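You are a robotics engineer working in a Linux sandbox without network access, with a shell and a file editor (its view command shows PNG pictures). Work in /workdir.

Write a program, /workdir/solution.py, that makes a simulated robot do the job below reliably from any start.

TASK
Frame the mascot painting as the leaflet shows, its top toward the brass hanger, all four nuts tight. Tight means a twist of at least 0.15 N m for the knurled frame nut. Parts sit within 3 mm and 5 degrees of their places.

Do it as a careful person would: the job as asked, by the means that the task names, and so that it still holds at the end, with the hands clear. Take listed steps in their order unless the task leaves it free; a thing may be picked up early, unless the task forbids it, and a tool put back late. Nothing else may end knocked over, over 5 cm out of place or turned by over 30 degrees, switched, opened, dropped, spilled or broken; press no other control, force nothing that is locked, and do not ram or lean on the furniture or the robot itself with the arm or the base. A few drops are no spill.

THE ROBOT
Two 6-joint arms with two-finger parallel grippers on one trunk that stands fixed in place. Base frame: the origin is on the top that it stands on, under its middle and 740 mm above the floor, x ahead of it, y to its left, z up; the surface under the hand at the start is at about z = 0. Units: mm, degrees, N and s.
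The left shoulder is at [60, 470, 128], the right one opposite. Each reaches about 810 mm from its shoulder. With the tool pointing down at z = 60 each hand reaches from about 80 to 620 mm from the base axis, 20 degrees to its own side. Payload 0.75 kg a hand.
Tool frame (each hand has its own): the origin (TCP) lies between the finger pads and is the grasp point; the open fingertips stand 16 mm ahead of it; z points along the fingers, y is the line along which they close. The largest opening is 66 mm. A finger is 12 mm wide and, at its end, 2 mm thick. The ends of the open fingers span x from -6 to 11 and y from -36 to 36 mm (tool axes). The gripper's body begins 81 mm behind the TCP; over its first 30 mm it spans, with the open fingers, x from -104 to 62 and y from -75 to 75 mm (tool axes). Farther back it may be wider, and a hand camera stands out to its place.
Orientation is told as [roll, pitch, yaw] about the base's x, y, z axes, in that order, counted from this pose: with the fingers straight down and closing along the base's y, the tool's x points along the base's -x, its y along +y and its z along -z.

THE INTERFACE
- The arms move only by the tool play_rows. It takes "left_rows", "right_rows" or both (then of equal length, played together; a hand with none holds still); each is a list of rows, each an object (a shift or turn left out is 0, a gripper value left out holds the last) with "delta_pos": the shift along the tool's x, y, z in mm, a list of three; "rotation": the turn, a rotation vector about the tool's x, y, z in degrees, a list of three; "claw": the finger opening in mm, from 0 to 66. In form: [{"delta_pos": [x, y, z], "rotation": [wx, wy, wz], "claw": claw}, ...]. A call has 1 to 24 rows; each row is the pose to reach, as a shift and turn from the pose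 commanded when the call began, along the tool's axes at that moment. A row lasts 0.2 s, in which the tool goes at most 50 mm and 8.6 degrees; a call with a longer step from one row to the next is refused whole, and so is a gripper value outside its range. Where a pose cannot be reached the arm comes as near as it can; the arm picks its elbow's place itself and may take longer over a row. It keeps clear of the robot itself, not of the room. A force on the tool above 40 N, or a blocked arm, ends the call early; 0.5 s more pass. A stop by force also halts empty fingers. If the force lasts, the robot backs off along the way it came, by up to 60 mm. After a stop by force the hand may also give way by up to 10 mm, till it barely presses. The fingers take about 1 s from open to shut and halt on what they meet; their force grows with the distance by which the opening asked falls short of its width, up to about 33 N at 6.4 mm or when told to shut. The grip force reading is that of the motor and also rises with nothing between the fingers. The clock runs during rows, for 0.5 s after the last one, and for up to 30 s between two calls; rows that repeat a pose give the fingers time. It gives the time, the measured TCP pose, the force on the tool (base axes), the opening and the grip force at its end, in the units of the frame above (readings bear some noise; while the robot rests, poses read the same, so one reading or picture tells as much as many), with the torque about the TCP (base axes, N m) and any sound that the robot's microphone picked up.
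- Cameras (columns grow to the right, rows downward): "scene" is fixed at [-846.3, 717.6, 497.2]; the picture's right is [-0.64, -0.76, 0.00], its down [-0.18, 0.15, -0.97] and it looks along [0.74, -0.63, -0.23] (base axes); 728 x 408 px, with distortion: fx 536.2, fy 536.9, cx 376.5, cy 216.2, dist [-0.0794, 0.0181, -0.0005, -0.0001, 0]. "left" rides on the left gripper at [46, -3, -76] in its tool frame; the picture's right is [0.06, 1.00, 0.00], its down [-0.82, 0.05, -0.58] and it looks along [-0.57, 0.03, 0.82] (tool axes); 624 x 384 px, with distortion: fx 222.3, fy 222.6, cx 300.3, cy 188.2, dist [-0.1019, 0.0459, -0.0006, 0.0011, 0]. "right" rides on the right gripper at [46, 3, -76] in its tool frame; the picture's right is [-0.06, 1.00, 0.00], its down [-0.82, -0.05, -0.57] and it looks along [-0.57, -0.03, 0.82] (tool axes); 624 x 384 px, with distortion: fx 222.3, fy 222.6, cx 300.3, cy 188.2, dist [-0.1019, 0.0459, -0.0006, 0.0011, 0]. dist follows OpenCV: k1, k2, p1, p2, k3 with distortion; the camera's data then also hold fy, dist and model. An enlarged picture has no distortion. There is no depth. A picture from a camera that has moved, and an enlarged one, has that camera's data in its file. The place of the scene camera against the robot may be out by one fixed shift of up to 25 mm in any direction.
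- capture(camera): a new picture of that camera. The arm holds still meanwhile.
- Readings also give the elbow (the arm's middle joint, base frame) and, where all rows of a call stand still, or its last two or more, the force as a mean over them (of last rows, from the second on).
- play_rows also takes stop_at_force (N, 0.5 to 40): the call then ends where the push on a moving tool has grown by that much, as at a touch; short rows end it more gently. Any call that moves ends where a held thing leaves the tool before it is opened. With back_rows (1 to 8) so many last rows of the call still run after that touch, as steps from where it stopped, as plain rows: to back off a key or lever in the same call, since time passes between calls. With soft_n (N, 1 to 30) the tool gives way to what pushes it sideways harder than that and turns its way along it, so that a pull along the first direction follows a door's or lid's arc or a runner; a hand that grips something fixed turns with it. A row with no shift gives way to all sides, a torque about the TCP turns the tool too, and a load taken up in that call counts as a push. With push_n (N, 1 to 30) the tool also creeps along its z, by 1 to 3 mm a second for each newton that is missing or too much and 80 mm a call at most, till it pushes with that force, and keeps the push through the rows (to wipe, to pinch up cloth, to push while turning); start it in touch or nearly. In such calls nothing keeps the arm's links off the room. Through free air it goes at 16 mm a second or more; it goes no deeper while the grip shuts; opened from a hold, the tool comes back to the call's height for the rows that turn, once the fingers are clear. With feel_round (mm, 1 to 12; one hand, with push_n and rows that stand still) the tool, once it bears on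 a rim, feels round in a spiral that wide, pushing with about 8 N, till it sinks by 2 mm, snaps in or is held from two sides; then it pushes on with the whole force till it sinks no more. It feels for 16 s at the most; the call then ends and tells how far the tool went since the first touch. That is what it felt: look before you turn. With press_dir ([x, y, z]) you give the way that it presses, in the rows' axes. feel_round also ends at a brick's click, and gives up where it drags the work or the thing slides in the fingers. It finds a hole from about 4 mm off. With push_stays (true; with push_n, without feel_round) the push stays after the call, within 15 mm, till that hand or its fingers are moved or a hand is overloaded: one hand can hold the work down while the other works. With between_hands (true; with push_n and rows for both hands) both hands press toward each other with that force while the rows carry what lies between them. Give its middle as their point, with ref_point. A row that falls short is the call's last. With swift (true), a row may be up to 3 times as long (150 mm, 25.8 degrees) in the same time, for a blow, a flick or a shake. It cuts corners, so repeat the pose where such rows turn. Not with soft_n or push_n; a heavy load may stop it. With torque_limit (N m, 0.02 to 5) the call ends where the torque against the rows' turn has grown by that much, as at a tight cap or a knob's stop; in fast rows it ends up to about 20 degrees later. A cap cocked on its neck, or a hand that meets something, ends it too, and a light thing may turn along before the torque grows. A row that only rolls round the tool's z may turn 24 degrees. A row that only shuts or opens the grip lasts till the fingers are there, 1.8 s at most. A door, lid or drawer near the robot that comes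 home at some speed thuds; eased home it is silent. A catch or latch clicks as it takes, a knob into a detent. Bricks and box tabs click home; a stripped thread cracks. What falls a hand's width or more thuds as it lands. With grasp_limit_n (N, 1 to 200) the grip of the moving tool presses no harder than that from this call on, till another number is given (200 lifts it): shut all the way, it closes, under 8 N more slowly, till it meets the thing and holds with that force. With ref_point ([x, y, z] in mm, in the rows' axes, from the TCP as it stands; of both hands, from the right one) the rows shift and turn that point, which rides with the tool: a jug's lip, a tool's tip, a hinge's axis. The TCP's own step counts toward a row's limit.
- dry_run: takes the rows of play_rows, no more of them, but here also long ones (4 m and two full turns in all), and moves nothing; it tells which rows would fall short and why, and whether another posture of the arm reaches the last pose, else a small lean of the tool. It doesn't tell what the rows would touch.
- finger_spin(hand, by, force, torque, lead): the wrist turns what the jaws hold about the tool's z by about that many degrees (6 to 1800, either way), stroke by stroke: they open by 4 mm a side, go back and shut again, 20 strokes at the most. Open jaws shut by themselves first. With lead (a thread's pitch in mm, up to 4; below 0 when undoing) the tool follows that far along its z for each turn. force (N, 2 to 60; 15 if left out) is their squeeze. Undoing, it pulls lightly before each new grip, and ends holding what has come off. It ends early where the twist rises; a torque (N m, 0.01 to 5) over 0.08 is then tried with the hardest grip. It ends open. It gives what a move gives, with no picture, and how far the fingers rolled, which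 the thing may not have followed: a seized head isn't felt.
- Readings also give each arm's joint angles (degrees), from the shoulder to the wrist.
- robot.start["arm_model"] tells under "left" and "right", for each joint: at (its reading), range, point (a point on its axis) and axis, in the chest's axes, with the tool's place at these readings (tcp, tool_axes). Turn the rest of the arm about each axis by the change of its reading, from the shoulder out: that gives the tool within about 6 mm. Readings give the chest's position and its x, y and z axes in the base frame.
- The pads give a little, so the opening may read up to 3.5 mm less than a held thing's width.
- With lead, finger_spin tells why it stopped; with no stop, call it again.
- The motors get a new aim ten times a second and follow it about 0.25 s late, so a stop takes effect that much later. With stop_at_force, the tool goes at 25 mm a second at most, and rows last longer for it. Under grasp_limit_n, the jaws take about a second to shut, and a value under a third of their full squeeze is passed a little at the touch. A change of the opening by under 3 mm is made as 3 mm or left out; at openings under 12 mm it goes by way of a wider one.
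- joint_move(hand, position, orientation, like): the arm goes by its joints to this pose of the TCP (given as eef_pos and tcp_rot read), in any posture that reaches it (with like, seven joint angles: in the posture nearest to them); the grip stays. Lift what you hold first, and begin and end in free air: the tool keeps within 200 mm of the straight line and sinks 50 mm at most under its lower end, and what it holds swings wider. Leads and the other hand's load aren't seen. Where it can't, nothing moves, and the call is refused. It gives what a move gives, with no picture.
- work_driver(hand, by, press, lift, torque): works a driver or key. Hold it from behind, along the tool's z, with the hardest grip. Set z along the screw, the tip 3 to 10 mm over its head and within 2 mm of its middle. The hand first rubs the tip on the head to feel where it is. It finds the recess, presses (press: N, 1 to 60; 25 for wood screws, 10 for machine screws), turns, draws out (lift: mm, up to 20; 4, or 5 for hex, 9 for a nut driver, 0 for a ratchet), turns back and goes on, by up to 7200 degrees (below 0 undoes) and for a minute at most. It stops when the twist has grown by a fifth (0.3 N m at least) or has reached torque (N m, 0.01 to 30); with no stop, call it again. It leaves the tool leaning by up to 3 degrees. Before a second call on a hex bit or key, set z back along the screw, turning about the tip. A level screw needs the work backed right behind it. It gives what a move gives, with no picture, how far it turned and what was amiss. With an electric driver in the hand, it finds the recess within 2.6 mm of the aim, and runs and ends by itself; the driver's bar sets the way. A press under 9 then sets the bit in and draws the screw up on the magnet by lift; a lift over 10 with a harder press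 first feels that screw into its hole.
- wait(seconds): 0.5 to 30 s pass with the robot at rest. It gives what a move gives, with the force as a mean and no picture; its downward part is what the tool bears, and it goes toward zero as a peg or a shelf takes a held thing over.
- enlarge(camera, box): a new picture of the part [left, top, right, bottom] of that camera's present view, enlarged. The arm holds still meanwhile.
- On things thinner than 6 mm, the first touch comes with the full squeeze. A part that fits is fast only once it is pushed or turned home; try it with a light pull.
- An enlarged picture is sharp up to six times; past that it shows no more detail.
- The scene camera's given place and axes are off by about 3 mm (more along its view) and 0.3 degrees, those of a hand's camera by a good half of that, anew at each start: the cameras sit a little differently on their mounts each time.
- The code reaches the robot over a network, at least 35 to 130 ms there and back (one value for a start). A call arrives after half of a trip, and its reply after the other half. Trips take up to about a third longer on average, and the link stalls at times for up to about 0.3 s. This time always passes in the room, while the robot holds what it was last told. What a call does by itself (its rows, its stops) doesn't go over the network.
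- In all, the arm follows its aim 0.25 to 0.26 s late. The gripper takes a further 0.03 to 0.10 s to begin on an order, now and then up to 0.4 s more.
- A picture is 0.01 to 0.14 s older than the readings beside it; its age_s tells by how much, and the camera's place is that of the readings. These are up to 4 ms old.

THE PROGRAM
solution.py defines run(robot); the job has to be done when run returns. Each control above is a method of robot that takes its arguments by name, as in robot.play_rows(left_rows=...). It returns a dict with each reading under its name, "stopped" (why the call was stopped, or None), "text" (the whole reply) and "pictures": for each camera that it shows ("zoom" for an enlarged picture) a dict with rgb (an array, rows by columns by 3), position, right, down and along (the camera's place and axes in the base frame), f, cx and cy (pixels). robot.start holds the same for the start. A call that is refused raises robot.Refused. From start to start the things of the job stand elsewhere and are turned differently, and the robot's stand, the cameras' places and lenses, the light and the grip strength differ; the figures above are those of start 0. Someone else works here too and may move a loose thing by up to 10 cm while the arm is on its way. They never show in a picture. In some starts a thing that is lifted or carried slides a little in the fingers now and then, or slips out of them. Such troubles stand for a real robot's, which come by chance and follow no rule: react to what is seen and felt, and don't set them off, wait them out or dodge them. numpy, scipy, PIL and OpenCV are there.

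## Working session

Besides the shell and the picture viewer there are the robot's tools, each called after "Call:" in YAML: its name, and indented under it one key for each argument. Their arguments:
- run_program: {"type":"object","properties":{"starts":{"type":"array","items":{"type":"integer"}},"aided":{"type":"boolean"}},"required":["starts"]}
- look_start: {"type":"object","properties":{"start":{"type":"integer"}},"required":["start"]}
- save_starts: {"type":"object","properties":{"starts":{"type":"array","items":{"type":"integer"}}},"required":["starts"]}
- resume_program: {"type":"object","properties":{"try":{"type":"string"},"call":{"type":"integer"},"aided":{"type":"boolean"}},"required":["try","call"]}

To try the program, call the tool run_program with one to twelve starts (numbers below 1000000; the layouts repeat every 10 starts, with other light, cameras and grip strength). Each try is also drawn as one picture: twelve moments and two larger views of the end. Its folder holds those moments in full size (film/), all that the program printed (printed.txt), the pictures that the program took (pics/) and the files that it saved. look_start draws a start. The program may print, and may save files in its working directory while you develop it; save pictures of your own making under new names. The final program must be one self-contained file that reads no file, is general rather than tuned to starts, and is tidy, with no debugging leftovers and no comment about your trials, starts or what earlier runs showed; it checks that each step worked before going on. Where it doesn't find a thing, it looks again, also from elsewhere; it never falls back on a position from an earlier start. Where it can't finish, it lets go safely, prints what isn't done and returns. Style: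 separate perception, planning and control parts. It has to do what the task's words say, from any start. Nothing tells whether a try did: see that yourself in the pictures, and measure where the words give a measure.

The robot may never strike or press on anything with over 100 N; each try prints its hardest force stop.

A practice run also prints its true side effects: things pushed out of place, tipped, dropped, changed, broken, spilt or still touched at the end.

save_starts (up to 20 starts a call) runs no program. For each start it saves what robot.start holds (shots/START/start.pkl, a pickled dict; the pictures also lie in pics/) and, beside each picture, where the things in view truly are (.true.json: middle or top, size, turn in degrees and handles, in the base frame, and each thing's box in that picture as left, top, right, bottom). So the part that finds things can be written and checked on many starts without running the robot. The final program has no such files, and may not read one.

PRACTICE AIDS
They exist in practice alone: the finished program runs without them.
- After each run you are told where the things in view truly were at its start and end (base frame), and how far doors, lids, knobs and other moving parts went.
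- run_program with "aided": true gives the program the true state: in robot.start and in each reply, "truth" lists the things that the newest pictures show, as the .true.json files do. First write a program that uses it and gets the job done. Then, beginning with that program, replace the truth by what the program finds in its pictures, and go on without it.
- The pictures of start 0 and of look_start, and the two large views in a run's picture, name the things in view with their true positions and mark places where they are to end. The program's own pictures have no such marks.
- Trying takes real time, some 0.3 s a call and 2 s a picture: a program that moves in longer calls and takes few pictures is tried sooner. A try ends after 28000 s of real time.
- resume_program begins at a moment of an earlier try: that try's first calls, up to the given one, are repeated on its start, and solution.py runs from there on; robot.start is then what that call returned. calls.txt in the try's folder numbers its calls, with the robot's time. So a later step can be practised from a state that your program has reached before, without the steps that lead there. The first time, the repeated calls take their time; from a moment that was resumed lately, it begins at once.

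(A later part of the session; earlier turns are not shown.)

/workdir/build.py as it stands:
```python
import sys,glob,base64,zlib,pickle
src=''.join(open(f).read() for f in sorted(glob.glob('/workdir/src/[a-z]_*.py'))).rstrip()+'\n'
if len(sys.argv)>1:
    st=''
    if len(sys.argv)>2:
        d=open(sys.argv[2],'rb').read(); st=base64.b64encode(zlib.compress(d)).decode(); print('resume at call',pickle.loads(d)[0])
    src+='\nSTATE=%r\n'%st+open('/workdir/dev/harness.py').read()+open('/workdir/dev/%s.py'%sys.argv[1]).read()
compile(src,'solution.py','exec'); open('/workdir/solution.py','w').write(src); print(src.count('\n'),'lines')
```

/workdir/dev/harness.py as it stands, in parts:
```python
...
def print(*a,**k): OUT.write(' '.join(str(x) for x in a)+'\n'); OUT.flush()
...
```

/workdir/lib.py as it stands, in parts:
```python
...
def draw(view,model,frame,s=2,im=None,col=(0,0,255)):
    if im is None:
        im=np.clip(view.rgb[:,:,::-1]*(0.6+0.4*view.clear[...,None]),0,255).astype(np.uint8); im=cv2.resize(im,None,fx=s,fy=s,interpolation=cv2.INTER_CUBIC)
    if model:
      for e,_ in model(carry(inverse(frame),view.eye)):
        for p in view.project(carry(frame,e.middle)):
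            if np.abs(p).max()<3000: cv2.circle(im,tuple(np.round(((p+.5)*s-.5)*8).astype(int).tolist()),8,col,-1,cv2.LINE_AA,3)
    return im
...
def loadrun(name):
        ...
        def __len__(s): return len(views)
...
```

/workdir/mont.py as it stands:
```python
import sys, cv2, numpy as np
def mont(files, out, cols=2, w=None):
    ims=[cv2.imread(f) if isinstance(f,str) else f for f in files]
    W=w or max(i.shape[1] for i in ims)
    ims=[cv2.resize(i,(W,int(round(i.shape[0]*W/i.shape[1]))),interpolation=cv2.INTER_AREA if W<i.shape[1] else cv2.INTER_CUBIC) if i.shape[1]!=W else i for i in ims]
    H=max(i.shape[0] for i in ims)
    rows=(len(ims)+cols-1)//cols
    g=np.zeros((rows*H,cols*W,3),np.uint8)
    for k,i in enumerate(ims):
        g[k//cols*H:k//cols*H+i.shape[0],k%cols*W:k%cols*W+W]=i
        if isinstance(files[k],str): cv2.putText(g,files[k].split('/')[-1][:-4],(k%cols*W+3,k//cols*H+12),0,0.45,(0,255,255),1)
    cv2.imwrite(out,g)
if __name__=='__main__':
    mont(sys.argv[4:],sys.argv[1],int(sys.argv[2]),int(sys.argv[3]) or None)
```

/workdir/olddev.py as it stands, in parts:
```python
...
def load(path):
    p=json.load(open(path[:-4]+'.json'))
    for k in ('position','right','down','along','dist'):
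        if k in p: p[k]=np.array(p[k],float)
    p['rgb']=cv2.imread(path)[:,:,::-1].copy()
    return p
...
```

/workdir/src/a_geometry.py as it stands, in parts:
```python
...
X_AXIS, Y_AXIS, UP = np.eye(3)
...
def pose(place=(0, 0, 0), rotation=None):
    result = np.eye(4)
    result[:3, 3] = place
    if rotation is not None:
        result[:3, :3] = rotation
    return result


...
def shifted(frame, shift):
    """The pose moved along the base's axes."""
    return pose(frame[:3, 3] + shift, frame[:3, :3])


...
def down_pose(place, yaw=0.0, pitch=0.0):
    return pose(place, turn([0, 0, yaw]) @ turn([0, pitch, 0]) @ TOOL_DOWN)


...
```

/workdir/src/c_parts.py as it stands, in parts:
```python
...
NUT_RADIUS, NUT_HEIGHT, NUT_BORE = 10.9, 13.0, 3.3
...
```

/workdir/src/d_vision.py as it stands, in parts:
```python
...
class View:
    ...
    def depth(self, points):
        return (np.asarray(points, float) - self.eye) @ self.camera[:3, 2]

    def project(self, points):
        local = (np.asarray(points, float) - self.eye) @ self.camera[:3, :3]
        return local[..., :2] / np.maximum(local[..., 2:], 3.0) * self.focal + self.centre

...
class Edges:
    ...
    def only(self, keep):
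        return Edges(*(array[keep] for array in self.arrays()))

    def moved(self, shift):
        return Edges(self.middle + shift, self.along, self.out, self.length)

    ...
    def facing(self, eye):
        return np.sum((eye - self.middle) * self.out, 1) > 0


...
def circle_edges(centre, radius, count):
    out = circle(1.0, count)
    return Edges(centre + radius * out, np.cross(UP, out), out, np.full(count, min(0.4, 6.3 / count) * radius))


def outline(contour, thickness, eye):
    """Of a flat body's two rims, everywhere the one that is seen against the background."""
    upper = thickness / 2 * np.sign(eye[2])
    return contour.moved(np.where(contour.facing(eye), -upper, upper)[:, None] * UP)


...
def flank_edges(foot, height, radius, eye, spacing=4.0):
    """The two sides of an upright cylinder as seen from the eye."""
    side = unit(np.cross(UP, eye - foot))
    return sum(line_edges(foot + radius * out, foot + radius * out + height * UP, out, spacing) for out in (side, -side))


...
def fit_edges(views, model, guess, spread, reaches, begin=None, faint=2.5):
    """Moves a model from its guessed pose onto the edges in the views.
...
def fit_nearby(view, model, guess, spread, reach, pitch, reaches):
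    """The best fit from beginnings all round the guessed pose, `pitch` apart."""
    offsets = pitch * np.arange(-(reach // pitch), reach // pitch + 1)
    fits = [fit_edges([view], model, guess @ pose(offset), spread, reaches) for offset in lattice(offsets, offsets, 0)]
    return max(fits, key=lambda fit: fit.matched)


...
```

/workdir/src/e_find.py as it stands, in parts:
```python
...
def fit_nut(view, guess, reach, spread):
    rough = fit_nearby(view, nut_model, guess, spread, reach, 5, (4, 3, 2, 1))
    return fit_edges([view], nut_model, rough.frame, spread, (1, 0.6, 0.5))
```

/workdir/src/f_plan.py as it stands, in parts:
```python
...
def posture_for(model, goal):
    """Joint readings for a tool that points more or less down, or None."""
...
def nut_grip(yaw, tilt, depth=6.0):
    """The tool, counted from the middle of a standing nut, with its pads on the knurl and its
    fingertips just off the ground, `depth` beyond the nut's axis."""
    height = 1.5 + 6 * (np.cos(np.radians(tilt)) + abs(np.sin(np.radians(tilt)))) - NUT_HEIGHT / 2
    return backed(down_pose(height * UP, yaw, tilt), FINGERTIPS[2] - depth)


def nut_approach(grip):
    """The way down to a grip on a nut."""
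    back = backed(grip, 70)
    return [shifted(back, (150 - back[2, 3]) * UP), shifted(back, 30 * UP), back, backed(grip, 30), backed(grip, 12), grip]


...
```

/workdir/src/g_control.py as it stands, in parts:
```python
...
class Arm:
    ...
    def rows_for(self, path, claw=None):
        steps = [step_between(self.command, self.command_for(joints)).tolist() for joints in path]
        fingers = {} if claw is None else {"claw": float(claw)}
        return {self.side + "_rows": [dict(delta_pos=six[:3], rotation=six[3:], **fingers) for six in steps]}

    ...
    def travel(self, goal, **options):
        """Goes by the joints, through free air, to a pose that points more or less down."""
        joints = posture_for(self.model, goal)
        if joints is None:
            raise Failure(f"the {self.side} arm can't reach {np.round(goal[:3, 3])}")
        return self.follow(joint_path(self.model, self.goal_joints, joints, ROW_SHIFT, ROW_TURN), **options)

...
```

View /workdir/v_lay.png

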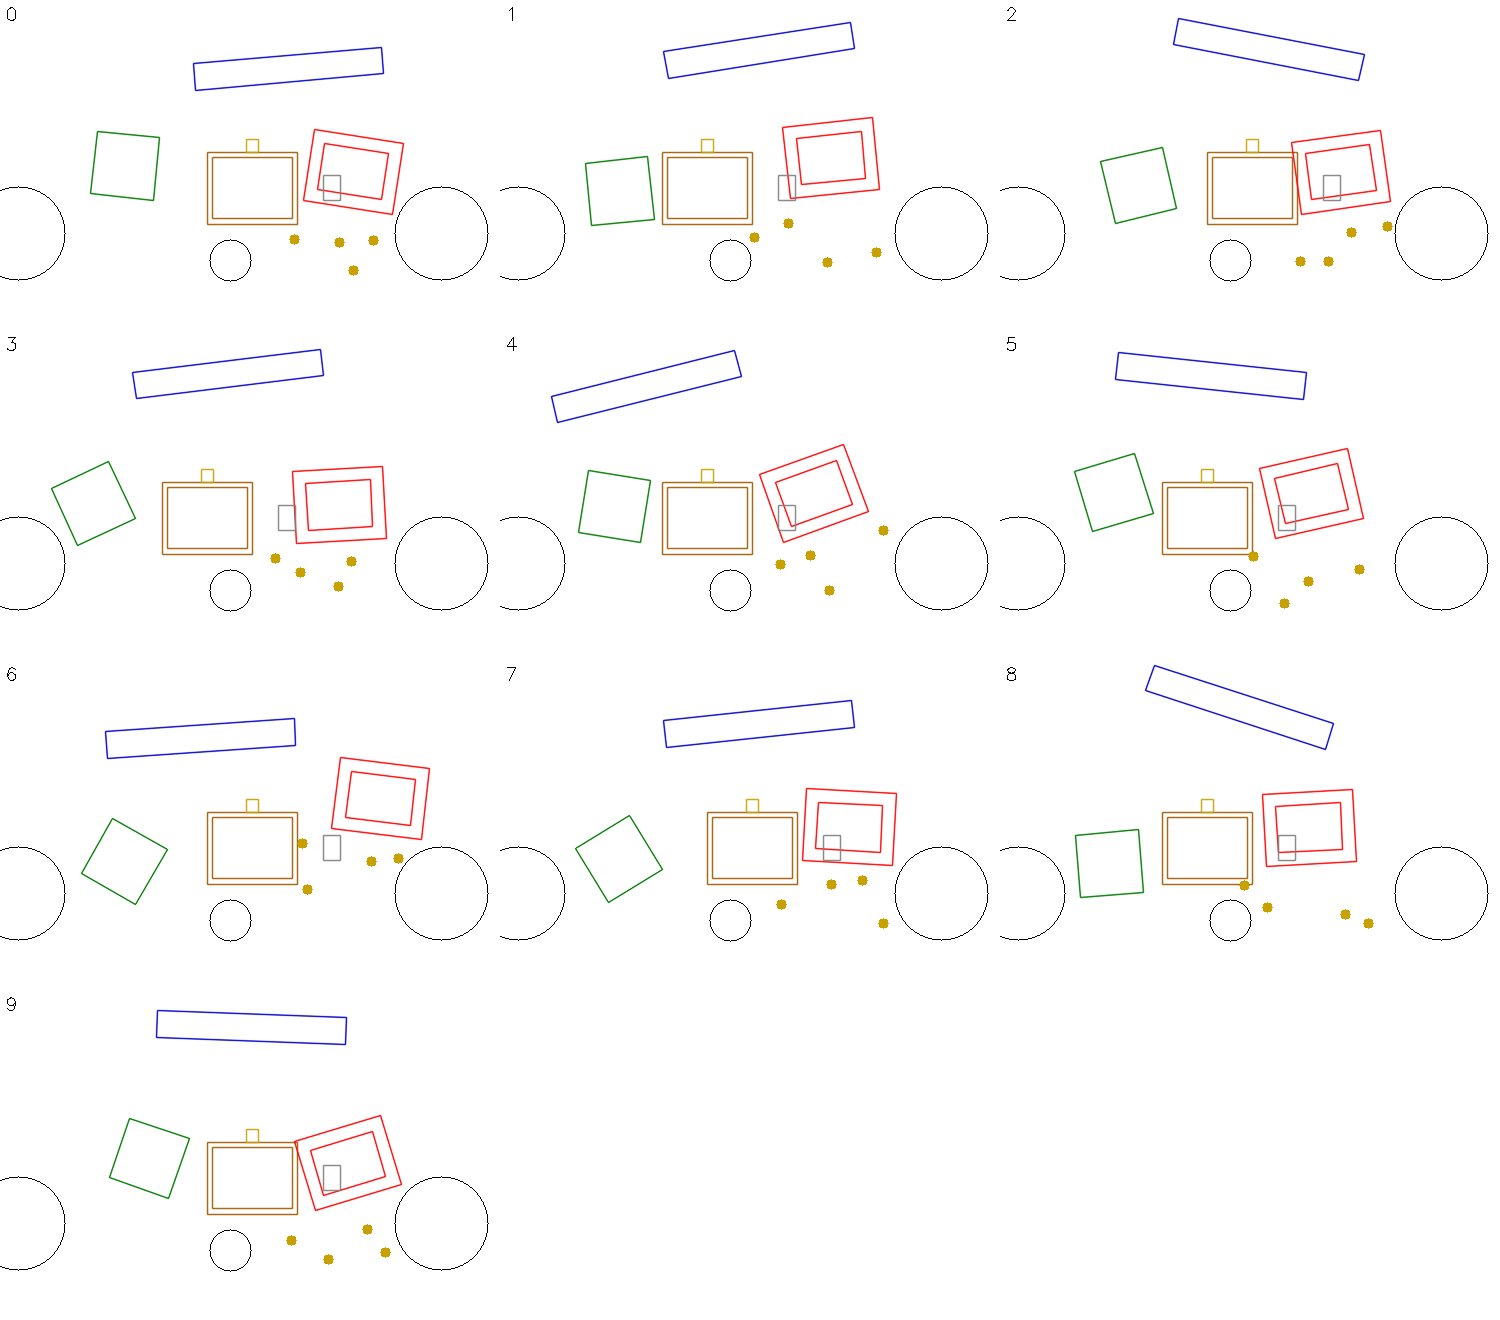

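```bash
cd /workdir && cat > t1.py <<'E'
from lib import *
for s in (1,6,0):
    st,log,views=pickle.load(open(f'runs/033_start{s}/log.pkl','rb'))
    n=0; lastdry=None
    for i,(name,kw,r) in enumerate(log):
        if name=='dry_run': lastdry=(i,r['text'] if isinstance(r,dict) else r)
        if name=='play_rows' and isinstance(r,dict) and 'out of reach' in r['text']:
            n+=1
            if n<=2:
                print(s,i,[l for l in r['text'].split('\n') if 'out of reach' in l][0][:420]); print('   pos',r['right_eef_pos'],r['right_tcp_rot'],r['right_joint angles']); print('   dry',lastdry and (lastdry[0],lastdry[1][:300]))
    print(s,'n',n, set(r['text'][:150] for name,kw,r in log if name=='dry_run' and isinstance(r,dict) and 'fall' in r['text']).__len__())
E
python3 t1.py
```

```text
1 282 right hand out of reach, approached as far as the arm can: row 2 (row 2: the arm would meet the robot's body; short by 7.0 mm and 0.0 degrees)
   pos [21.2, -332.9, 41.7] [1.0, 2.1, 87.1] [103.5, -28.9, 0.0, 155.4, 1.9, 55.3, 15.3]
   dry (274, 'every row is in reach')
1 524 right hand out of reach, approached as far as the arm can: row 3 (row 3: the arm would meet the robot's body; short by 8.0 mm and 0.0 degrees)
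   pos [20.9, -332.8, 37.5] [0.9, 2.0, 87.3] [103.8, -28.2, 0.0, 155.9, 1.8, 54.0, 15.4]
   dry (517, 'every row is in reach')
1 n 5 24
6 402 right hand out of reach, approached as far as the arm can: row 4 (row 4: the arm would meet the robot's body; short by 7.0 mm and 0.0 degrees)
   pos [145.8, -372.9, 31.5] [-1.9, 21.1, 41.2] [47.7, -12.4, 0.0, 148.5, 0.5, 65.2, 5.9]
   dry (395, 'every row is in reach')
6 450 right hand out of reach, approached as far as the arm can: row 5 (row 5: the arm would meet the robot's body; short by 6.0 mm and 0.0 degrees)
   pos [145.0, -372.8, 28.8] [-2.0, 21.1, 41.3] [48.1, -11.9, 0.0, 148.8, 0.5, 64.4, 6.0]
   dry (443, 'every row is in reach')
6 n 2 2
0 52 right hand out of reach, approached as far as the arm can: row 2 (row 2: the arm would meet the robot's body; short by 5.0 mm and 0.0 degrees)
   pos [181.1, -350.9, 43.8] [1.0, -2.2, -4.5] [45.7, -25.9, 0.0, 152.9, -1.3, 50.9, 50.9]
   dry None
0 67 right hand out of reach, approached as far as the arm can: row 2 (row 2: the arm would meet the robot's body; short by 5.0 mm and 0.0 degrees)
   pos [180.8, -352.6, 44.0] [0.9, -2.1, -4.7] [45.3, -26.1, 0.0, 152.9, -1.2, 51.2, 50.7]
   dry None
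0 n 6 0
```

```bash
cd /workdir && cat > dev/x10.py <<'E'
def experiment(job):
    import re
    A=job.right; A.travel(down_pose([130,-300,150]),claw=30)
    def lowest(x,y,yaw,tilt,zs=(90,70,55,45,38,32,27,22,17,12,7)):
        path=[posture_for(A.model,down_pose([x,y,z],yaw,tilt)) for z in zs]
        if any(p is None for p in path): return ' none'
        t=job.robot.dry_run(**A.rows_for(path,30))['text']
        m=re.search(r'row (\d+)',t)
        if 'fall short' in t and not hasattr(job,'said'): print(t); job.said=1
        return '  %3d'%(zs[int(m.group(1))-1] if 'fall short' in t else 0)
    for yaw in (0,90):
        print('yaw',yaw)
        for x in range(220,-41,-20):
            print('%4d'%x,*[lowest(x,y,yaw,0) for y in range(-300,-401,-20)])
    for x,y in ((137,-374),(74,-351),(-6,-345)):
        print(x,y)
        for tilt in (0,20,-20,35,-35,-46):
            print('%4d'%tilt,*[lowest(x,y,yaw,tilt) for yaw in range(-180,180,30)])
E
python3 build.py x10 runs/033_start6/ck_cal.pkl
```

```text
resume at call 42
1876 lines
```

Call:
resume_program:
  try: "033_start6"
  call: 42
  aided: true

```text
start 6: the program ran to its end; ended at 90 s after 356 calls; force stops 0; side effects: none; picture: runs/038_start6/film.png
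truly, at the start (base frame, mm): mascot painting middle [107.0, 195.0, 86.0], turned -30.0 degrees; cream window mount middle [155.0, 278.0, 86.0], turned -30.0 degrees; clear acrylic pane middle [131.0, 236.0, 86.0], turned -30.0 degrees; red picture frame middle [270.0, -335.0, 6.0], turned -97.0 degrees; knurled frame nut middle [67.0, -172.0, 7.0], turned -116.0 degrees; knurled frame nut middle [130.0, -314.0, 7.0], turned -96.0 degrees; knurled frame nut middle [137.0, -374.0, 7.0], turned -61.0 degrees; leaflet middle [403.0, 65.0, 133.0], turned -86.0 degrees; frame back panel middle [174.0, -50.0, 61.0], turned -90.0 degrees; slotted sheet stand middle [130.0, 235.0, 13.0], turned -120.0 degrees
truly, at the end (base frame, mm): mascot painting middle [107.0, 195.0, 86.0], turned -30.0 degrees; cream window mount middle [155.0, 278.0, 86.0], turned -30.0 degrees; clear acrylic pane middle [131.0, 236.0, 86.0], turned -30.0 degrees; red picture frame middle [270.0, -335.0, 6.0], turned -97.0 degrees; knurled frame nut middle [169.0, -161.0, 7.0], turned -65.0 degrees; knurled frame nut middle [67.0, -172.0, 7.0], turned -116.0 degrees; knurled frame nut middle [130.0, -314.0, 7.0], turned -96.0 degrees; knurled frame nut middle [137.0, -374.0, 7.0], turned -61.0 degrees; frame back panel middle [174.0, -50.0, 61.0], turned -90.0 degrees; slotted sheet stand middle [130.0, 235.0, 13.0], turned -120.0 degrees; leaflet middle [403.0, 65.0, 133.0], turned -86.0 degrees
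```

```bash
cd /workdir && D=$(ls -d runs/* | tail -1); cut -c1-900 $D/out.txt
```

```text
yaw 0
 220     0     0     0     0     0     0
right hand would fall short: row 11 (row 11: the arm would meet the robot's body; short by 5.0 mm and 0.0 degrees; no clear posture reaches the last pose from here; it does with the tool turned by [-15.0, 0.0, 0.0] degrees about the base axes)
 200     0     0     0     0     0     7
 180     0     0     0     0    38    55
 160     0     0     7    45    70    90
 140     0     7    38    70    90    90
 120     0     7    45    90    90    90
 100     0    12    45    90    90    90
  80    12    12    70    90    90    90
  60    12    32    70    90    90    90
  40    12    17    70    90    90    90
  20    12    12    70    90    90    90
   0    12    12    55    90    90    90
 -20     0    12    55    70    90    90
 -40     0     0    17    45    90    90
yaw 90
 220     0     0     0     0     0     0
 200     0     0     0     0     7    38
 180     0     0     0     0    55    70
 160     0     0     0    38    70    90
 140     0     0     0    55    90    90
 120     0     0     7    70    90    90
 100     0     0    38    70    90    90
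  80     0    12    38    90    90    90
  60     0    12    38    90    90    90
  40     0    12    32    90    90    90
  20     0    12    38    90    90    90
   0     0    12    38    90    90    90
 -20     0     0    32    70    90    90
 -40     0     0     0    45    90    90
137 -374
   0    90    90    55    70    90    90    90    90    70    90    90    90
  20    90    90    90    90    90    90    90    90    70    90    90    90
 -20    90    90  none    90    90    90    70    70    70    90    90    90
  35    90  none  none    90    90    90    90    90    70    90    90    70
 -35    90    90  none    90    90    90    90  none  none    90    90    90
 -46    90    90  none    90    90    90    90  none  none    90    90    90
74 -351
   0    90    90    90  none    90    90    90    90    70    70    90    90
  20    90    90    90    90    90    90    90    90    45    70    90    70
 -20    90    90    90  none    70    70    90    70    70    70    90    90
  35    70    90  none  none    90    90    90    90    70    90    90    70
 -35    90    90    90  none    70    70    90    90  none  none    90    90
 -46    90    90    90  none    70    70    90    90  none  none    90    90
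-6 -345
   0    90    90    90    90  none    55    70    70    70    45    12    55
  20    90    90    90    90  none    70    70    70    70     0     0     0
 -20    90    90    90    90  none     0    55    55    70    55    45    70
  35    70    90    90    90  none    90    90    90    70     0     0     0
 -35    90    90    90    90  none     0    38    55    70    70  none    90
 -46    90    90    90    90  none     0    45    55  none  none  none    90
END t 64.1 calls 398 views 0 cpu 12
```

```bash
cd /workdir && cat > dev/x10.py <<'E'
def experiment(job):
    import re
    A=job.right; A.travel(down_pose([130,-280,150]),claw=30)
    def short(nut,yaw,tilt,push=0):
        g=shifted(nut_grip(yaw,tilt),nut); way=nut_approach(g)
        path=[posture_for(A.model,w) for w in way]
        if any(p is None for p in path): return '   x'
        try: t=job.robot.dry_run(**A.rows_for(path,30))['text']
        except job.robot.Refused: return '   R'
        if 'fall short' not in t: return '   .'
        m=re.findall(r'row (\d+): [^;]*; short by ([\d.]+)',t)
        if not hasattr(job,'said') and len(m)>1: print(t); job.said=1
        return '%3d'%max(float(b) for a,b in m)+('' if m[-1][0]=='6' else '*').ljust(1)
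    for x,y,yaws in ((137,-374,range(0,121,15)),(130,-382,range(0,121,15)),(74,-351,range(30,151,15)),(76,-33,range(-165,-44,15)),(76,-33,range(15,136,15))):
        print(x,y,list(yaws))
        for tilt in ((0,10,20,30,40,50,60) if yaws[0]!=15 else (-20,-30,-40,-50,-60)):
            print('%4d'%tilt,*[short(np.array([x,y,6.5]),yaw,tilt) for yaw in yaws])
    for x,y,yaws in ((137,-374,range(-180,-59,15)),(74,-351,range(-150,-29,15))):
        print(x,y,list(yaws))
        for tilt in (-20,-30,-40,-50,-60):
            print('%4d'%tilt,*[short(np.array([x,y,6.5]),yaw,tilt) for yaw in yaws])
E
python3 build.py x10 runs/033_start6/ck_cal.pkl
```

```text
resume at call 42
1879 lines
```

Call:
resume_program:
  try: "033_start6"
  call: 42
  aided: true

```text
start 6: the program ran to its end; ended at 85 s after 351 calls; force stops 0; side effects: none; picture: runs/039_start6/film.png
truly, at the start (base frame, mm): mascot painting middle [107.0, 195.0, 86.0], turned -30.0 degrees; cream window mount middle [155.0, 278.0, 86.0], turned -30.0 degrees; clear acrylic pane middle [131.0, 236.0, 86.0], turned -30.0 degrees; red picture frame middle [270.0, -335.0, 6.0], turned -97.0 degrees; knurled frame nut middle [67.0, -172.0, 7.0], turned -116.0 degrees; knurled frame nut middle [130.0, -314.0, 7.0], turned -96.0 degrees; knurled frame nut middle [137.0, -374.0, 7.0], turned -61.0 degrees; leaflet middle [403.0, 65.0, 133.0], turned -86.0 degrees; frame back panel middle [174.0, -50.0, 61.0], turned -90.0 degrees; slotted sheet stand middle [130.0, 235.0, 13.0], turned -120.0 degrees
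truly, at the end (base frame, mm): mascot painting middle [107.0, 195.0, 86.0], turned -30.0 degrees; cream window mount middle [155.0, 278.0, 86.0], turned -30.0 degrees; clear acrylic pane middle [131.0, 236.0, 86.0], turned -30.0 degrees; red picture frame middle [270.0, -335.0, 6.0], turned -97.0 degrees; knurled frame nut middle [169.0, -161.0, 7.0], turned -65.0 degrees; knurled frame nut middle [67.0, -172.0, 7.0], turned -116.0 degrees; knurled frame nut middle [130.0, -314.0, 7.0], turned -96.0 degrees; knurled frame nut middle [137.0, -374.0, 7.0], turned -61.0 degrees; frame back panel middle [174.0, -50.0, 61.0], turned -90.0 degrees; slotted sheet stand middle [130.0, 235.0, 13.0], turned -120.0 degrees; leaflet middle [403.0, 65.0, 133.0], turned -86.0 degrees
```

```bash
cd /workdir && D=$(ls -d runs/* | tail -1); cut -c1-900 $D/out.txt
```

```text
137 -374 [0, 15, 30, 45, 60, 75, 90, 105, 120]
   0  10*  10*  11*   9*  28*  11*  11*  10*  10*
  10  10*   8*  23*   7*  13   10*  18*  32*   5*
  20  35*  13*   4*    .    .    .  12   21*  22*
  30  17*  12*   5     .    .    .    .  13   18*
  40   4*   3*    .    .    .    .    .   5    5*
  50  17*   8     .    .    .    .    .    .   9 
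  60   6*    .    .    .    .    .    .    .   3 
130 -382 [0, 15, 30, 45, 60, 75, 90, 105, 120]
   0  12*  12*  11*  11*  12*  11*  11*  10*  10*
  10  13*  12*  10*  39*  24*   9*   9*   9*  10*
  20  14*  11*  25*   6*  18*   8*  15*  26*   6*
  30  13*  22*   8*  14*   5   13*  17*   9*  21*
  40  26*  12*  17*   6     .    .   6*  17*   9*
  50  16*   5*   6*    .    .    .   8   13*  21*
  60  11*  12*   4     .    .    .    .  11   12*
74 -351 [30, 45, 60, 75, 90, 105, 120, 135, 150]
   0  15*  34*  25*  15*  41*   6*  13*  15*  14*
  10  29*  13*  16*   6   11*  12*  28*  38*  42*
  20  14*  10*   6     .    .  15    4*  22*  34*
  30  15*   6     .    .    .    .  14   20*  23*
  40  12     .    .    .    .    .    .  13    8*
  50   6     .    .    .    .    .    .   4   10*
  60    .    .    .    .    .    .    .    .  13 
76 -33 [-165, -150, -135, -120, -105, -90, -75, -60, -45]
   0 113* 100*  84*  65*  40*    x  14*   7*    .
  10 119* 104*  87*  66*  40*    x   6*   4     .
  20 126* 109*  89*  67*  40*    x  10     .    .
  30 133* 114*  93*  69*  39*    x   5     .    .
  40 140* 120*  97*  70*  39*   4*   6     .    .
  50 146* 125* 100*  72*  40*    x  12     .    .
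  60 153* 129* 103*  74*  40*    x  11     .    .
76 -33 [15, 30, 45, 60, 75, 90, 105, 120, 135]
 -20  19*   4*  30*  20*  10*   5*  10     .    .
 -30  30*  10*  37*   4*  10*  14     .    .    .
 -40  37*  10*  22*   9*  10*  11     .    .    .
 -50  37*  42*  33*  14*  14*  24*    .    .    .
 -60  34*   4*  38*  17*  15*  15*    .    .    .
137 -374 [-180, -165, -150, -135, -120, -105, -90, -75, -60]
 -20   4*  19*  13*    x    x    .   9    5*  22*
 -30  24*  17*  11*    x    x    .    .   9   20*
 -40  21*  15*   8*    x    x    x    .    .  13 
 -50  20*  15*    x    x    x    x    .    .   4 
 -60  18*  13*    x    x    x    x    x    .    .
74 -351 [-150, -135, -120, -105, -90, -75, -60, -45, -30]
 -20  18*  15*  11*    x    x  14    8*  19*  33*
 -30  14*  10*   8*    x    x    .  10   21*  23*
 -40  10*   7*   7*    x    x    x    .  13    5*
 -50   8*   5*   5*    x    x    x    .    .  11*
 -60   6*   4*    x    x    x    x    x    .  12 
END t 63.9 calls 393 views 0 cpu 7
```

```bash
cd /workdir && for s in 0 1 2 3 4 5 6 7 8 9; do echo "$s: $(grep -a '^layer\|^stack\|^CHECKPOINT \(pa\|mo\|frame \)' runs/033_start$s/out.txt | awk '{if($1=="layer")printf "%d ",$3*100; else if($1=="stack"){for(i=1;i<=NF;i++) if($i=="studs") q=$(i+1); printf "(%d/%d) ",$3*100,q*100} else printf "| "}' | cut -c1-230)"; done; for s in 0 1 2 3 4 5 6 7 8 9; do echo "$s: $(grep -a '^sight' runs/033_start$s/out.txt | awk '{printf "%d ",$3*100}') $(grep -a '^sight' runs/033_start$s/out.txt | tail -1 | cut -d'[' -f2)"; done; grep -a -h '^STOP' runs/033_start*/out.txt | sed 's/[0-9.]\+/N/g' | cut -c1-130 | sort | uniq -c; tail -12 runs/033_start7/out.txt | cut -c1-150; grep -a -B6 Traceback runs/033_start7/out.txt | cut -c1-170
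```

```text
0: | 79 (72/80) 76 76 78 76 79 76 76 79 73 80 80 (71/78) 77 70 77 79 78 77 76 79 79 79 83 (84/98) 75 77 78 79 71 80 75 74 69 78 
1: | 83 (86/95) 74 74 71 72 | 72 (78/97) 75 79 80 84 | 77 (80/85) 59 69 65 84 | 97 (80/50) 92 90 91 90 91 88 
2: | 81 (77/93) 85 82 81 82 | 72 (72/97) 74 81 78 84 | 62 (75/79) 79 68 67 56 
3: | 79 (83/88) 76 71 71 74 | 73 (73/97) 67 75 85 80 | 72 (65/94) 63 71 57 66 83 | 99 (81/94) 74 93 93 73 
4: | 85 (64/73) 75 71 74 79 72 69 | 72 (71/94) 81 70 82 81 | 79 (72/76) 62 69 75 70 | 46 (61/47) 48 73 79 81 88 91 93 66 28 
5: | 81 (81/88) 80 79 81 84 | 68 (73/97) 76 78 79 80 | 70 (84/85) 68 69 59 85 | 95 (55/69) 87 67 87 84 
6: | 83 (83/98) 81 85 80 82 | 73 (72/92) 73 77 78 78 | 62 (59/97) 61 74 61 75 | 92 (59/78) 68 68 89 79 
7: | 82 (65/80) 84 82 84 84 82 74 | 69 (71/89) 76 81 76 81 79 | 70 (74/85) 70 69 57 85 | 96 (62/56) 90 87 91 90 83 
8: | 82 (59/82) 80 82 81 77 81 | 67 (73/97) 77 82 78 79 | 65 (75/72) 72 63 68 75 | 93 (55/88) 89 88 89 86 
9: | 76 (77/95) 83 81 82 83 | 73 (73/89) 75 72 77 78 | 67 (65/100) 72 61 64 63 82 
0: 89 93 80 91 90 87 86 90 79 79  2.2 1.4 0.8 2.9 1.8 2.  0.7 1.4 1.1 0.8] 
1: 90 89 87 84 91 91 91 85 88 82  2.7 0.8 1.1 1.6 0.7 0.3 0.6 0.8 1.2 0.7] 
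2: 90 88 85 84 67 82 83 88 78 83   1.4  0.6  0.8  1.1 15.   0.8  1.1  0.6  1.7  1. ] 
3: 84 91 82 88 88 87 84 87 82 87  1.2 1.  1.1 1.2 0.8 0.7 1.1 2.1 1.7 2.1] 
4: 84 88 77 91 89 80 85 88 81 76  2.  1.6 0.8 1.3 1.2 1.3 1.5 1.4 1.4 1.7] 
5: 80 88 80 88 91 80 88 82 81 82  1.5 1.5 0.5 2.5 0.6 2.1 0.8 1.3 0.6 1.3] 
6: 90 85 78 86 89 81 83 89 84 76  1.5 0.9 1.5 1.7 1.5 1.2 1.5 1.3 1.4 1.5] 
7: 86 91 85 89 91 81 86 82 81 84  1.3 1.1 1.1 1.8 1.  1.  0.9 1.5 1.1 1.4] 
8: 89 89 75 78 90 87 88 85 82 88  2.6 2.  1.7 1.9 1.6 1.6 0.5 0.5 1.  0.8] 
9: 88 88 82 85 74 83 85 84 78 74   1.   1.8  0.9  1.3 13.8  1.4  0.9  0.8  0.7  1.8] 
      1 STOP None ["left hand out of reach, approached as far as the arm can: row N (row N: the arm would meet the robot's body; short by 
     13 STOP None ["right hand out of reach, approached as far as the arm can: row N (row N: the arm would meet the robot's body; short by
      1 STOP None ['left hand out of reach, approached as far as the arm can: row N (row N: joint N at its end (N is at the shoulder); sho
     14 STOP None ['right hand out of reach, approached as far as the arm can: row N (row N: the arm would meet the other arm; short by N 
      1 STOP stopped in row N (left hand): the force on the tool passed its limit at N N (the readings are from after the stop) (hand on t
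      4 STOP stopped in row N (left hand): the torque grew by the amount asked; the commanded pose is now the measured one []
     10 STOP stopped in row N (right hand): the force on the tool passed its limit at N N (the readings are from after the stop) (hand on 
      2 STOP stopped in row N (right hand): the force on the tool passed its limit at N N (the readings are from after the stop); the comm
      4 STOP stopped in row N (right hand): the held thing left the tool; the commanded pose is now the measured one []
     11 STOP stopped in row N (right hand): the torque grew by the amount asked; the commanded pose is now the measured one []
    self.fasten(STUD_TOPS[(nearest + corner) % 4])
    ~~~~~~~~~~~^^^^^^^^^^^^^^^^^^^^^^^^^^^^^^^^^^^
  File "solution.py", line 1768, in fasten
    stud = self.seat_nut(arm, top, *rolls)
  File "solution.py", line 1709, in seat_nut
    arm.move(*(swung(arm.goal, axis, -angle * UP) for angle in range(6, min(last - first, 200), 6)))
    ~~~~~~~~^^^^^^^^^^^^^^^^^^^^^^^^^^^^^^^^^^^^^^^^^^^^^^^^^^^^^^^^^^^^^^^^^^^^^^^^^^^^^^^^^^^^^^^^
  File "solution.py", line 1202, in move
    raise Failure(f"the {self.side} arm can't reach {np.round(goals[-1][:3, 3])}")
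<run_path>.Failure: the right arm can't reach [198. -55. 255.]

END t 525.3 calls 358 views 98 cpu 22
STOP None ['right hand out of reach, approached as far as the arm can: row 2 (row 2: the arm would meet the other arm; short by 6.0 mm and 2.0 degrees)']
dab [0.  1.5 0. ] [ 127.04   48.65 -164.04] [-1.1 -6.3  1.8]
STOP None ['right hand out of reach, approached as far as the arm can: row 2 (row 2: the arm would meet the other arm; short by 6.0 mm and 1.0 degrees)']
dab [-1.3  -0.75  0.  ] [ 128.95   47.   -163.95] [-1.6 -6.6  1.7]
STOP None ['right hand out of reach, approached as far as the arm can: row 2 (row 2: the arm would meet the other arm; short by 6.0 mm and 2.0 degrees)']
dab [ 1.3  -0.75  0.  ] [ 130.11   44.99 -163.54] [-0.6 -4.8  3.4]
Traceback (most recent call last):
```

```bash
cd /workdir && cat > nutset.py <<'E'
from lib import *
import re
def nutset(run,starts,tag='nut'):
    out=[]
    for s in starts:
        st,log,V=loadrun(f'{run}_start{s}')
        first=V.meta[0]['call']-[i for i,e in enumerate(log) if e[0] in('capture','enlarge')][0]
        for l in open(V.dir+'/out.txt',errors='ignore'):
            m=re.match(tag+r' (\d+) ',l)
            if not m: continue
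            i=int(m.group(1)); v=V[i]; r=log[V.meta[i]['call']-first][2]
            T=[np.array(t['centre']) for t in r.get('truth') or [] if 'nut' in t['name'] and t['tilt']<5]
            if not T: continue
            t=min(T,key=lambda t:np.linalg.norm(v.project(t)-v.size/2))
            if np.linalg.norm(v.project(t)-v.size/2)<90: out.append((s,i,v,t-[0,0,.5*(t[2]<10)]))
    return out
E
cat > t2.py <<'E'
from nutset import *
S=nutset('033',[1,3,5,6,7,8]); print(len(S))
pickle.dump([(s,i,t) for s,i,v,t in S],open('nutset.pkl','wb'))
def new_model(eye):
    knurl = circle_edges(np.zeros(3), 10.75, 24)
    top = NUT_HEIGHT / 2 * UP
    return [(outline(knurl, 8.8, eye).moved(1.1 * UP) + circle_edges(top, 9.9, 24) + circle_edges(top, NUT_BORE, 12), None)]
rng=np.random.default_rng(0); ims=[]
for s,i,v,t in S:
    g=t+np.r_[rng.uniform(-4,4,2),0]
    a=fit_nut(v,pose(g),5,[4,4,1.5,.3,.3,.01])
    r=fit_nearby(v,nut_model,pose(g),[4,4,.1,.05,.05,.01],5,5,(4,3,2,1))
    b=fit_edges([v],new_model,r.frame,[2,2,1.5,.3,.3,.01],(0.8,0.5,0.4))
    d=v.depth(t)
    if len(ims)<200 and (t[2]<70 or i%4==0): print(s,i,'z%d d%d'%(t[2],d),'%.2f'%a.quality,(a.frame[:3,3]-t).round(1),'| %.2f'%r.quality,'%.2f'%b.quality,(b.frame[:3,3]-t).round(1))
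    if d<125 and t[2]<10 and len(ims)<6: ims.append(draw(v,new_model,b.frame,1))
cv2.imwrite('v1.png',np.vstack([np.hstack(ims[:3]),np.hstack(ims[3:6])]))
E
python3 t2.py | awk 'NR<75' | sed 's/  */ /g'
```

```text
198
1 83 z6 d360 0.97 [ 5.3 -1.2 2.4] | 0.97 0.70 [ 5.1 -0.9 3.6]
1 84 z6 d158 0.58 [ 4.1 -0.5 -3.1] | 0.64 0.93 [ 4.4 -2. 2.2]
1 85 z6 d125 0.69 [ 4.7 -0.7 -2.2] | 0.81 0.93 [ 4.6 -2.3 1.9]
1 89 z6 d342 0.94 [ 4.1 -2.3 1.8] | 0.75 0.82 [ 3.9 -2.6 4.1]
1 90 z6 d154 0.92 [ 4.2 -1.9 1.2] | 0.92 0.92 [ 3.8 -1.9 2.4]
1 91 z6 d122 1.00 [ 4.4 -1.7 1. ] | 0.94 0.95 [ 3.9 -1.7 2.1]
1 100 z6 d368 0.94 [ 3. -1.1 1.2] | 0.97 0.88 [ 2.5 -1.8 3.3]
1 101 z6 d155 0.94 [ 2.5 -0.8 1.2] | 0.94 0.95 [ 2.1 -0.8 2.3]
1 102 z6 d124 0.97 [ 2.6 -0.6 1.3] | 0.97 0.92 [ 2.2 -0.6 2.3]
1 108 z84 d96 0.91 [ 2.2 -1.5 0.3] | 0.97 0.86 [ 2.1 -1.2 1. ]
1 112 z82 d96 0.85 [ 2.3 -1.8 0.2] | 0.94 0.81 [ 2. -0.7 2.1]
1 116 z80 d98 0.92 [ 2.6 -1.7 0.3] | 1.00 0.85 [ 2.5 -1.3 1.1]
1 123 z6 d363 1.00 [ 2.5 -1.1 -0. ] | 0.89 0.80 [ 2. -2.5 2.5]
1 124 z6 d159 0.58 [ 1.1 -2.4 1.3] | 0.81 0.62 [ 1.4 -1.1 0.2]
1 125 z6 d119 0.58 [ 2.3 4. -0.5] | 0.72 0.58 [ 2.1 2.9 -0.3]
1 129 z6 d366 1.00 [ 2.6 -1.2 -0.4] | 0.89 0.85 [ 2. -2.6 2.2]
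1 130 z6 d160 0.67 [ 1.1 -2.4 1.2] | 0.78 0.62 [ 0.7 -0.9 0.1]
1 134 z6 d361 0.94 [ 5.2 -1.7 2.1] | 0.97 0.80 [ 4.9 -1.3 3.8]
1 135 z6 d160 0.56 [ 4.4 -0.6 -2.8] | 0.64 0.93 [ 4.6 -2. 2.3]
1 136 z6 d125 0.78 [ 4.6 -1.8 0.4] | 0.81 0.93 [ 4.5 -2.2 1.5]
1 140 z6 d368 1.00 [ 2.2 -0.9 -0.3] | 0.92 0.85 [ 1.7 -2.2 2.2]
1 141 z6 d157 0.72 [ 1.2 -0.7 -0.3] | 0.94 0.70 [ 1.3 -3.6 1.6]
1 142 z6 d125 0.69 [ 0.9 -1.3 0.6] | 0.97 0.65 [ 0.8 -3.4 1.5]
1 143 z67 d118 0.00 [-7.4 -1.5 0. ] | 0.00 0.00 [-7.4 -1.5 0. ]
1 144 z67 d144 0.49 [ 1.5 -0.8 0.3] | 0.89 0.58 [0.3 0.3 1. ]
1 149 z6 d356 0.94 [ 5.2 -1.5 2.3] | 0.97 0.70 [ 4.9 -1.1 3.8]
1 150 z6 d159 0.58 [ 4.5 -1.1 -2.8] | 0.64 0.95 [ 4.8 -2.4 2.2]
1 151 z6 d125 0.69 [ 4.8 -0.6 -1.9] | 0.86 0.93 [ 4.7 -2. 1.7]
1 155 z6 d361 0.92 [ 5.2 -1.6 1.7] | 0.94 0.73 [ 4.9 -1.2 3.6]
1 156 z6 d158 0.61 [ 4.5 -0.4 -3.7] | 0.69 0.93 [ 4.5 -2. 2.3]
1 157 z6 d125 0.61 [ 4.6 -0.5 -2.2] | 0.83 0.93 [ 4.5 -2.1 1.9]
3 77 z6 d352 0.86 [ 3.1 -5.6 2.5] | 0.78 0.75 [ 2.8 -5.7 4.6]
3 78 z6 d152 1.00 [ 2.7 -5.2 2.2] | 0.94 0.92 [ 2.4 -5.1 3.3]
3 79 z6 d118 1.00 [ 2.8 -5.1 1.9] | 1.00 0.93 [ 2.4 -5.1 2.9]
3 88 z6 d363 0.94 [ 1.3 -4.3 1. ] | 0.97 0.88 [ 0.8 -5.4 3.5]
3 89 z6 d151 1.00 [ 0.9 -4.3 1.8] | 0.97 0.93 [ 0.5 -4.1 3. ]
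3 90 z6 d120 1.00 [ 0.8 -4.2 1.8] | 0.97 0.93 [ 0.4 -4. 2.7]
3 96 z84 d88 0.97 [ 0.4 -4.8 0.6] | 0.97 0.89 [ 0.3 -4.3 1.5]
3 100 z82 d91 0.88 [ 1. -4. 0.6] | 0.94 0.91 [ 0.9 -3.5 1.5]
3 104 z80 d92 0.83 [ 0.8 -4.4 0.7] | 0.94 0.85 [ 0.6 -3.9 1.5]
3 111 z6 d368 0.97 [ 3. -4.7 2.4] | 0.83 0.82 [ 2.6 -4.6 4.4]
3 112 z6 d152 0.97 [ 3. -4.2 1.7] | 0.94 0.92 [ 2.7 -4.2 2.9]
3 113 z6 d118 1.00 [ 2.9 -4.2 1.8] | 1.00 0.93 [ 2.4 -4.1 2.8]
3 124 z6 d366 0.97 [ 2.1 -5.6 2.2] | 0.97 0.75 [ 1.7 -6. 3.9]
3 125 z6 d153 0.97 [ 1.6 -4.9 2.1] | 0.94 0.92 [ 1.2 -4.9 3.3]
3 126 z6 d120 0.97 [ 1.5 -4.9 1.7] | 1.00 0.92 [ 1. -4.8 2.7]
3 131 z67 d155 0.94 [-0.6 -4.7 0.9] | 0.92 0.97 [-0.6 -5.1 2.2]
3 132 z67 d124 0.94 [-0.4 -4.4 1. ] | 0.97 0.93 [-0.4 -4.8 1.9]
5 76 z6 d362 0.86 [ 2.4 -2.9 0.1] | 0.92 0.77 [ 1.9 -4.3 2.6]
5 77 z6 d158 0.67 [ 1.9 -3.7 0.4] | 0.92 0.62 [ 1.1 -5.7 0.9]
5 78 z6 d126 0.64 [ 1.7 -3.6 0.6] | 0.94 0.58 [ 1.4 -4.3 0.3]
5 79 z67 d162 0.94 [ 2. -4.7 0.7] | 1.00 0.93 [ 2. -5.2 2.3]
5 80 z67 d124 0.97 [ 2.1 -4.5 0.9] | 0.97 0.90 [ 2. -4.9 1.9]
5 88 z83 d94 0.77 [ 2.4 -3.5 -0.2] | 0.97 0.81 [ 2.2 -2.7 1.1]
5 92 z81 d94 0.91 [ 2.1 -4. -0.1] | 0.97 0.90 [ 1.9 -3.1 1.4]
5 96 z79 d95 0.86 [ 1.7 -4. -0.3] | 0.97 0.83 [ 1.5 -3.5 0.7]
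5 101 z6 d352 0.92 [ 0.4 -1.7 0.5] | 0.64 0.88 [-0.1 -2.5 3.9]
5 102 z6 d153 0.94 [-0.2 -1.8 0.8] | 0.97 0.90 [-0.7 -1.8 2.1]
5 103 z6 d121 0.97 [-0.3 -1.4 0.5] | 1.00 0.98 [-0.9 -1.3 1.8]
5 104 z67 d151 0.94 [ 1.5 -5.3 0.5] | 1.00 0.80 [ 1.4 -4.8 2.1]
5 105 z67 d120 0.92 [ 1.6 -5.2 0.4] | 0.97 0.82 [ 1.6 -4.7 1.7]
5 122 z6 d321 0.97 [ 0.7 -1.9 0.5] | 0.86 0.93 [ 0.6 -3. 3.4]
5 123 z6 d153 0.92 [ 0.3 -2.2 0.3] | 0.92 0.88 [-0.1 -2.2 1.5]
5 124 z6 d122 1.00 [ 0.5 -2.2 0. ] | 0.97 0.95 [ 0.1 -2.1 1. ]
5 132 z82 d93 0.89 [ 2.1 -5.2 0.7] | 0.97 0.85 [ 2.2 -4.6 1.6]
5 139 z6 d371 0.92 [-1.2 -2.7 1.2] | 0.86 0.87 [-1.7 -2.5 3.6]
5 140 z6 d154 0.97 [-0.9 -2.6 1.1] | 0.94 0.90 [-1.3 -2.6 2.5]
5 141 z6 d123 0.97 [-1. -2.6 0.9] | 0.97 0.90 [-1.5 -2.5 2. ]
5 146 z67 d160 1.00 [ 1.3 -4.8 0.7] | 0.97 0.88 [ 1.2 -5.3 2.1]
5 147 z67 d128 0.97 [ 1.3 -4.6 0.5] | 1.00 0.97 [ 1.3 -5. 1.6]
5 152 z67 d156 0.94 [ 1.6 -4.4 0.6] | 1.00 0.92 [ 1.6 -4.9 2.1]
5 153 z67 d125 0.92 [ 1.9 -4.4 0.8] | 0.97 0.88 [ 1.9 -4.9 1.8]
5 158 z67 d156 0.94 [ 1.8 -4.9 0.5] | 0.94 0.90 [ 1.8 -5.4 2. ]
```

View /workdir/v1.png

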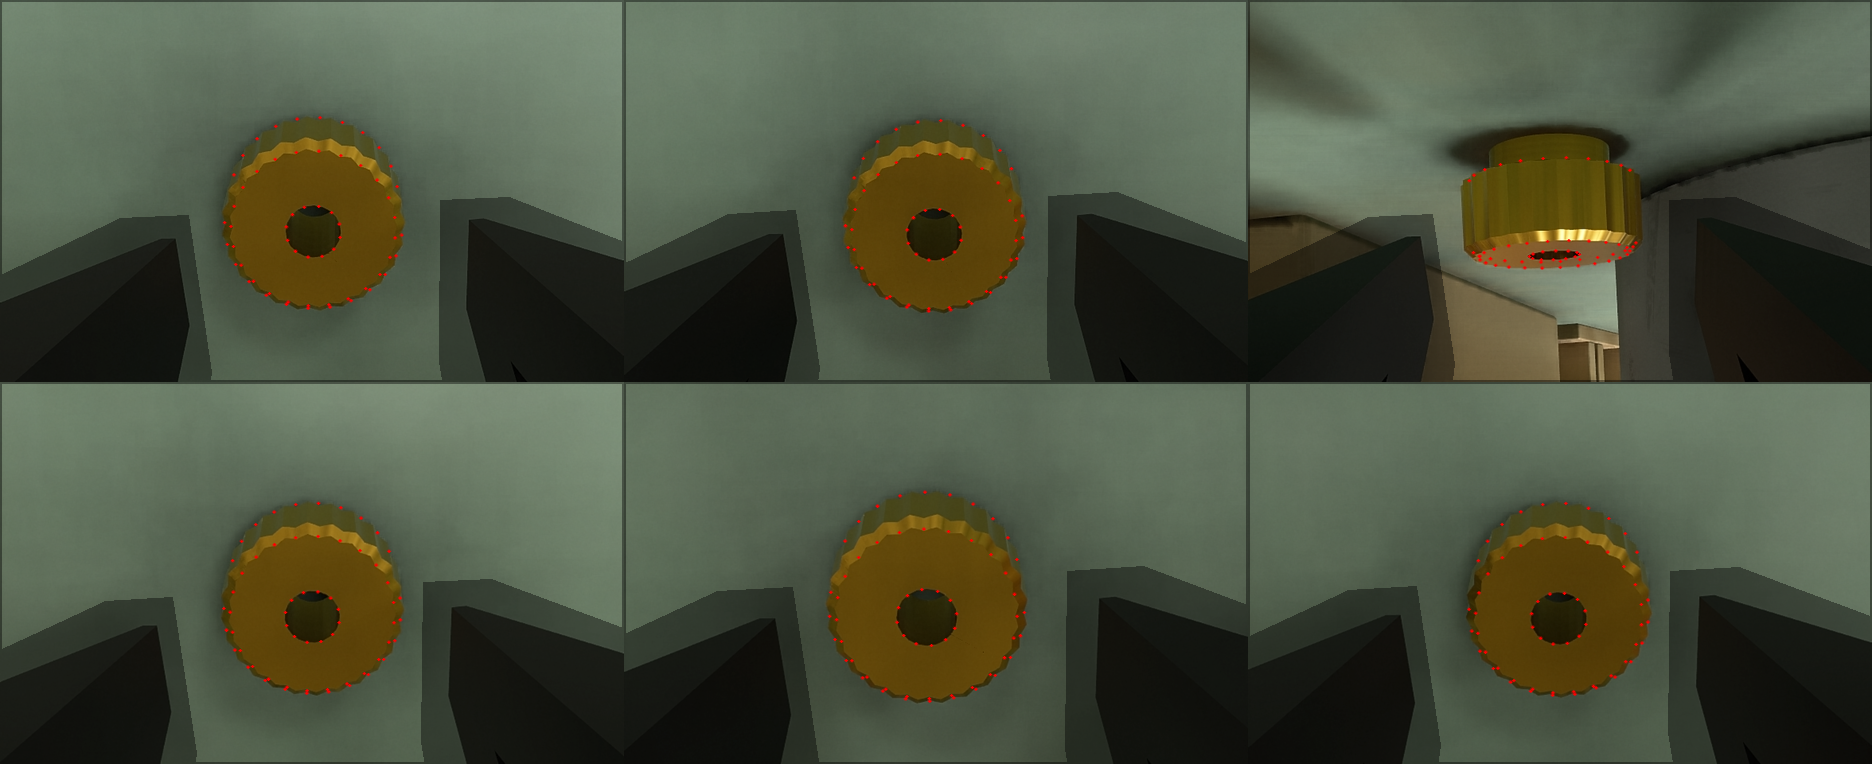

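```bash
cd /workdir && cat > t2.py <<'E'
from nutset import *
S=[x for x in nutset('033',[1,3,5,6,7,8]) if x[2].depth(x[3])<200]; print(len(S))
def mk(R,r,face=True,flank=False):
  def m(eye):
    top = NUT_HEIGHT / 2 * UP
    e=outline(circle_edges(np.zeros(3), R, 24), 8.8, eye).moved(1.1 * UP) + circle_edges(top, NUT_BORE, 12)
    if face:
        c=circle_edges(top, r, 24); e+=c.only(c.facing(eye)) if face==2 else c
    if flank: e+=flank_edges(-3*UP,8,R,eye,2.7)
    return [(e, None)]
  return m
for name,a,b in (('simple/full',mk(10.85,10,0),mk(10.85,10)),('full/full',mk(10.85,10),mk(10.85,10)),('half/half',mk(10.85,10,2),mk(10.85,10,2)),('half+flank',mk(10.85,10,2,1),mk(10.85,10,2,1)),('simple/half',mk(10.85,10,0),mk(10.85,10,2,1))):
    rng=np.random.default_rng(0); R=[]
    for s,i,v,t in S:
      F=[]
      for k in range(2):
        g=t+np.r_[rng.uniform(-4,4,2)+[2,-3],0]
        r=fit_nearby(v,a,pose(g),[4,4,.1,.05,.05,.01],5,5,(4,3,2,1))
        F.append(fit_edges([v],b,r.frame,[2,2,1.,.3,.3,.01],(0.8,0.5,0.4)))
      f=F[0]; R.append([s,i,f.quality,f.frame[2,3]-t[2],np.linalg.norm((F[0].frame-F[1].frame)[:3,3]),r.quality])
    R=np.array(R); ok=R[:,2]>.3
    print(name,'q',np.percentile(R[ok,2],[0,5,20,50]),'rq',np.percentile(R[ok,5],[0,5]),'z',np.percentile(R[ok,3],[0,5,50,95,100]),'rep',np.percentile(R[ok,4],[50,90,100]),(~ok).sum())
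E
python3 t2.py
```

```text
159
simple/full q [0.42 0.66 0.83 0.88] rq [0.44 0.71] z [-0.49  0.18  0.86  1.97  2.61] rep [ 0.    0.06 12.68] 7
full/full q [0.3  0.62 0.83 0.88] rq [0.44 0.67] z [-0.22  0.21  0.87  2.05  2.61] rep [0.   0.05 7.  ] 1
half/half q [0.34 0.55 0.82 0.89] rq [0.45 0.63] z [-1.5  -0.11  0.87  2.2   2.41] rep [0.   0.04 6.48] 1
half+flank q [0.31 0.56 0.73 0.81] rq [0.41 0.61] z [-0.88 -0.19  0.89  2.2   2.65] rep [0.01 0.09 6.65] 1
simple/half q [0.34 0.56 0.73 0.81] rq [0.44 0.68] z [-1.02 -0.09  0.88  2.17  2.64] rep [ 0.01  0.05 13.03] 4
```

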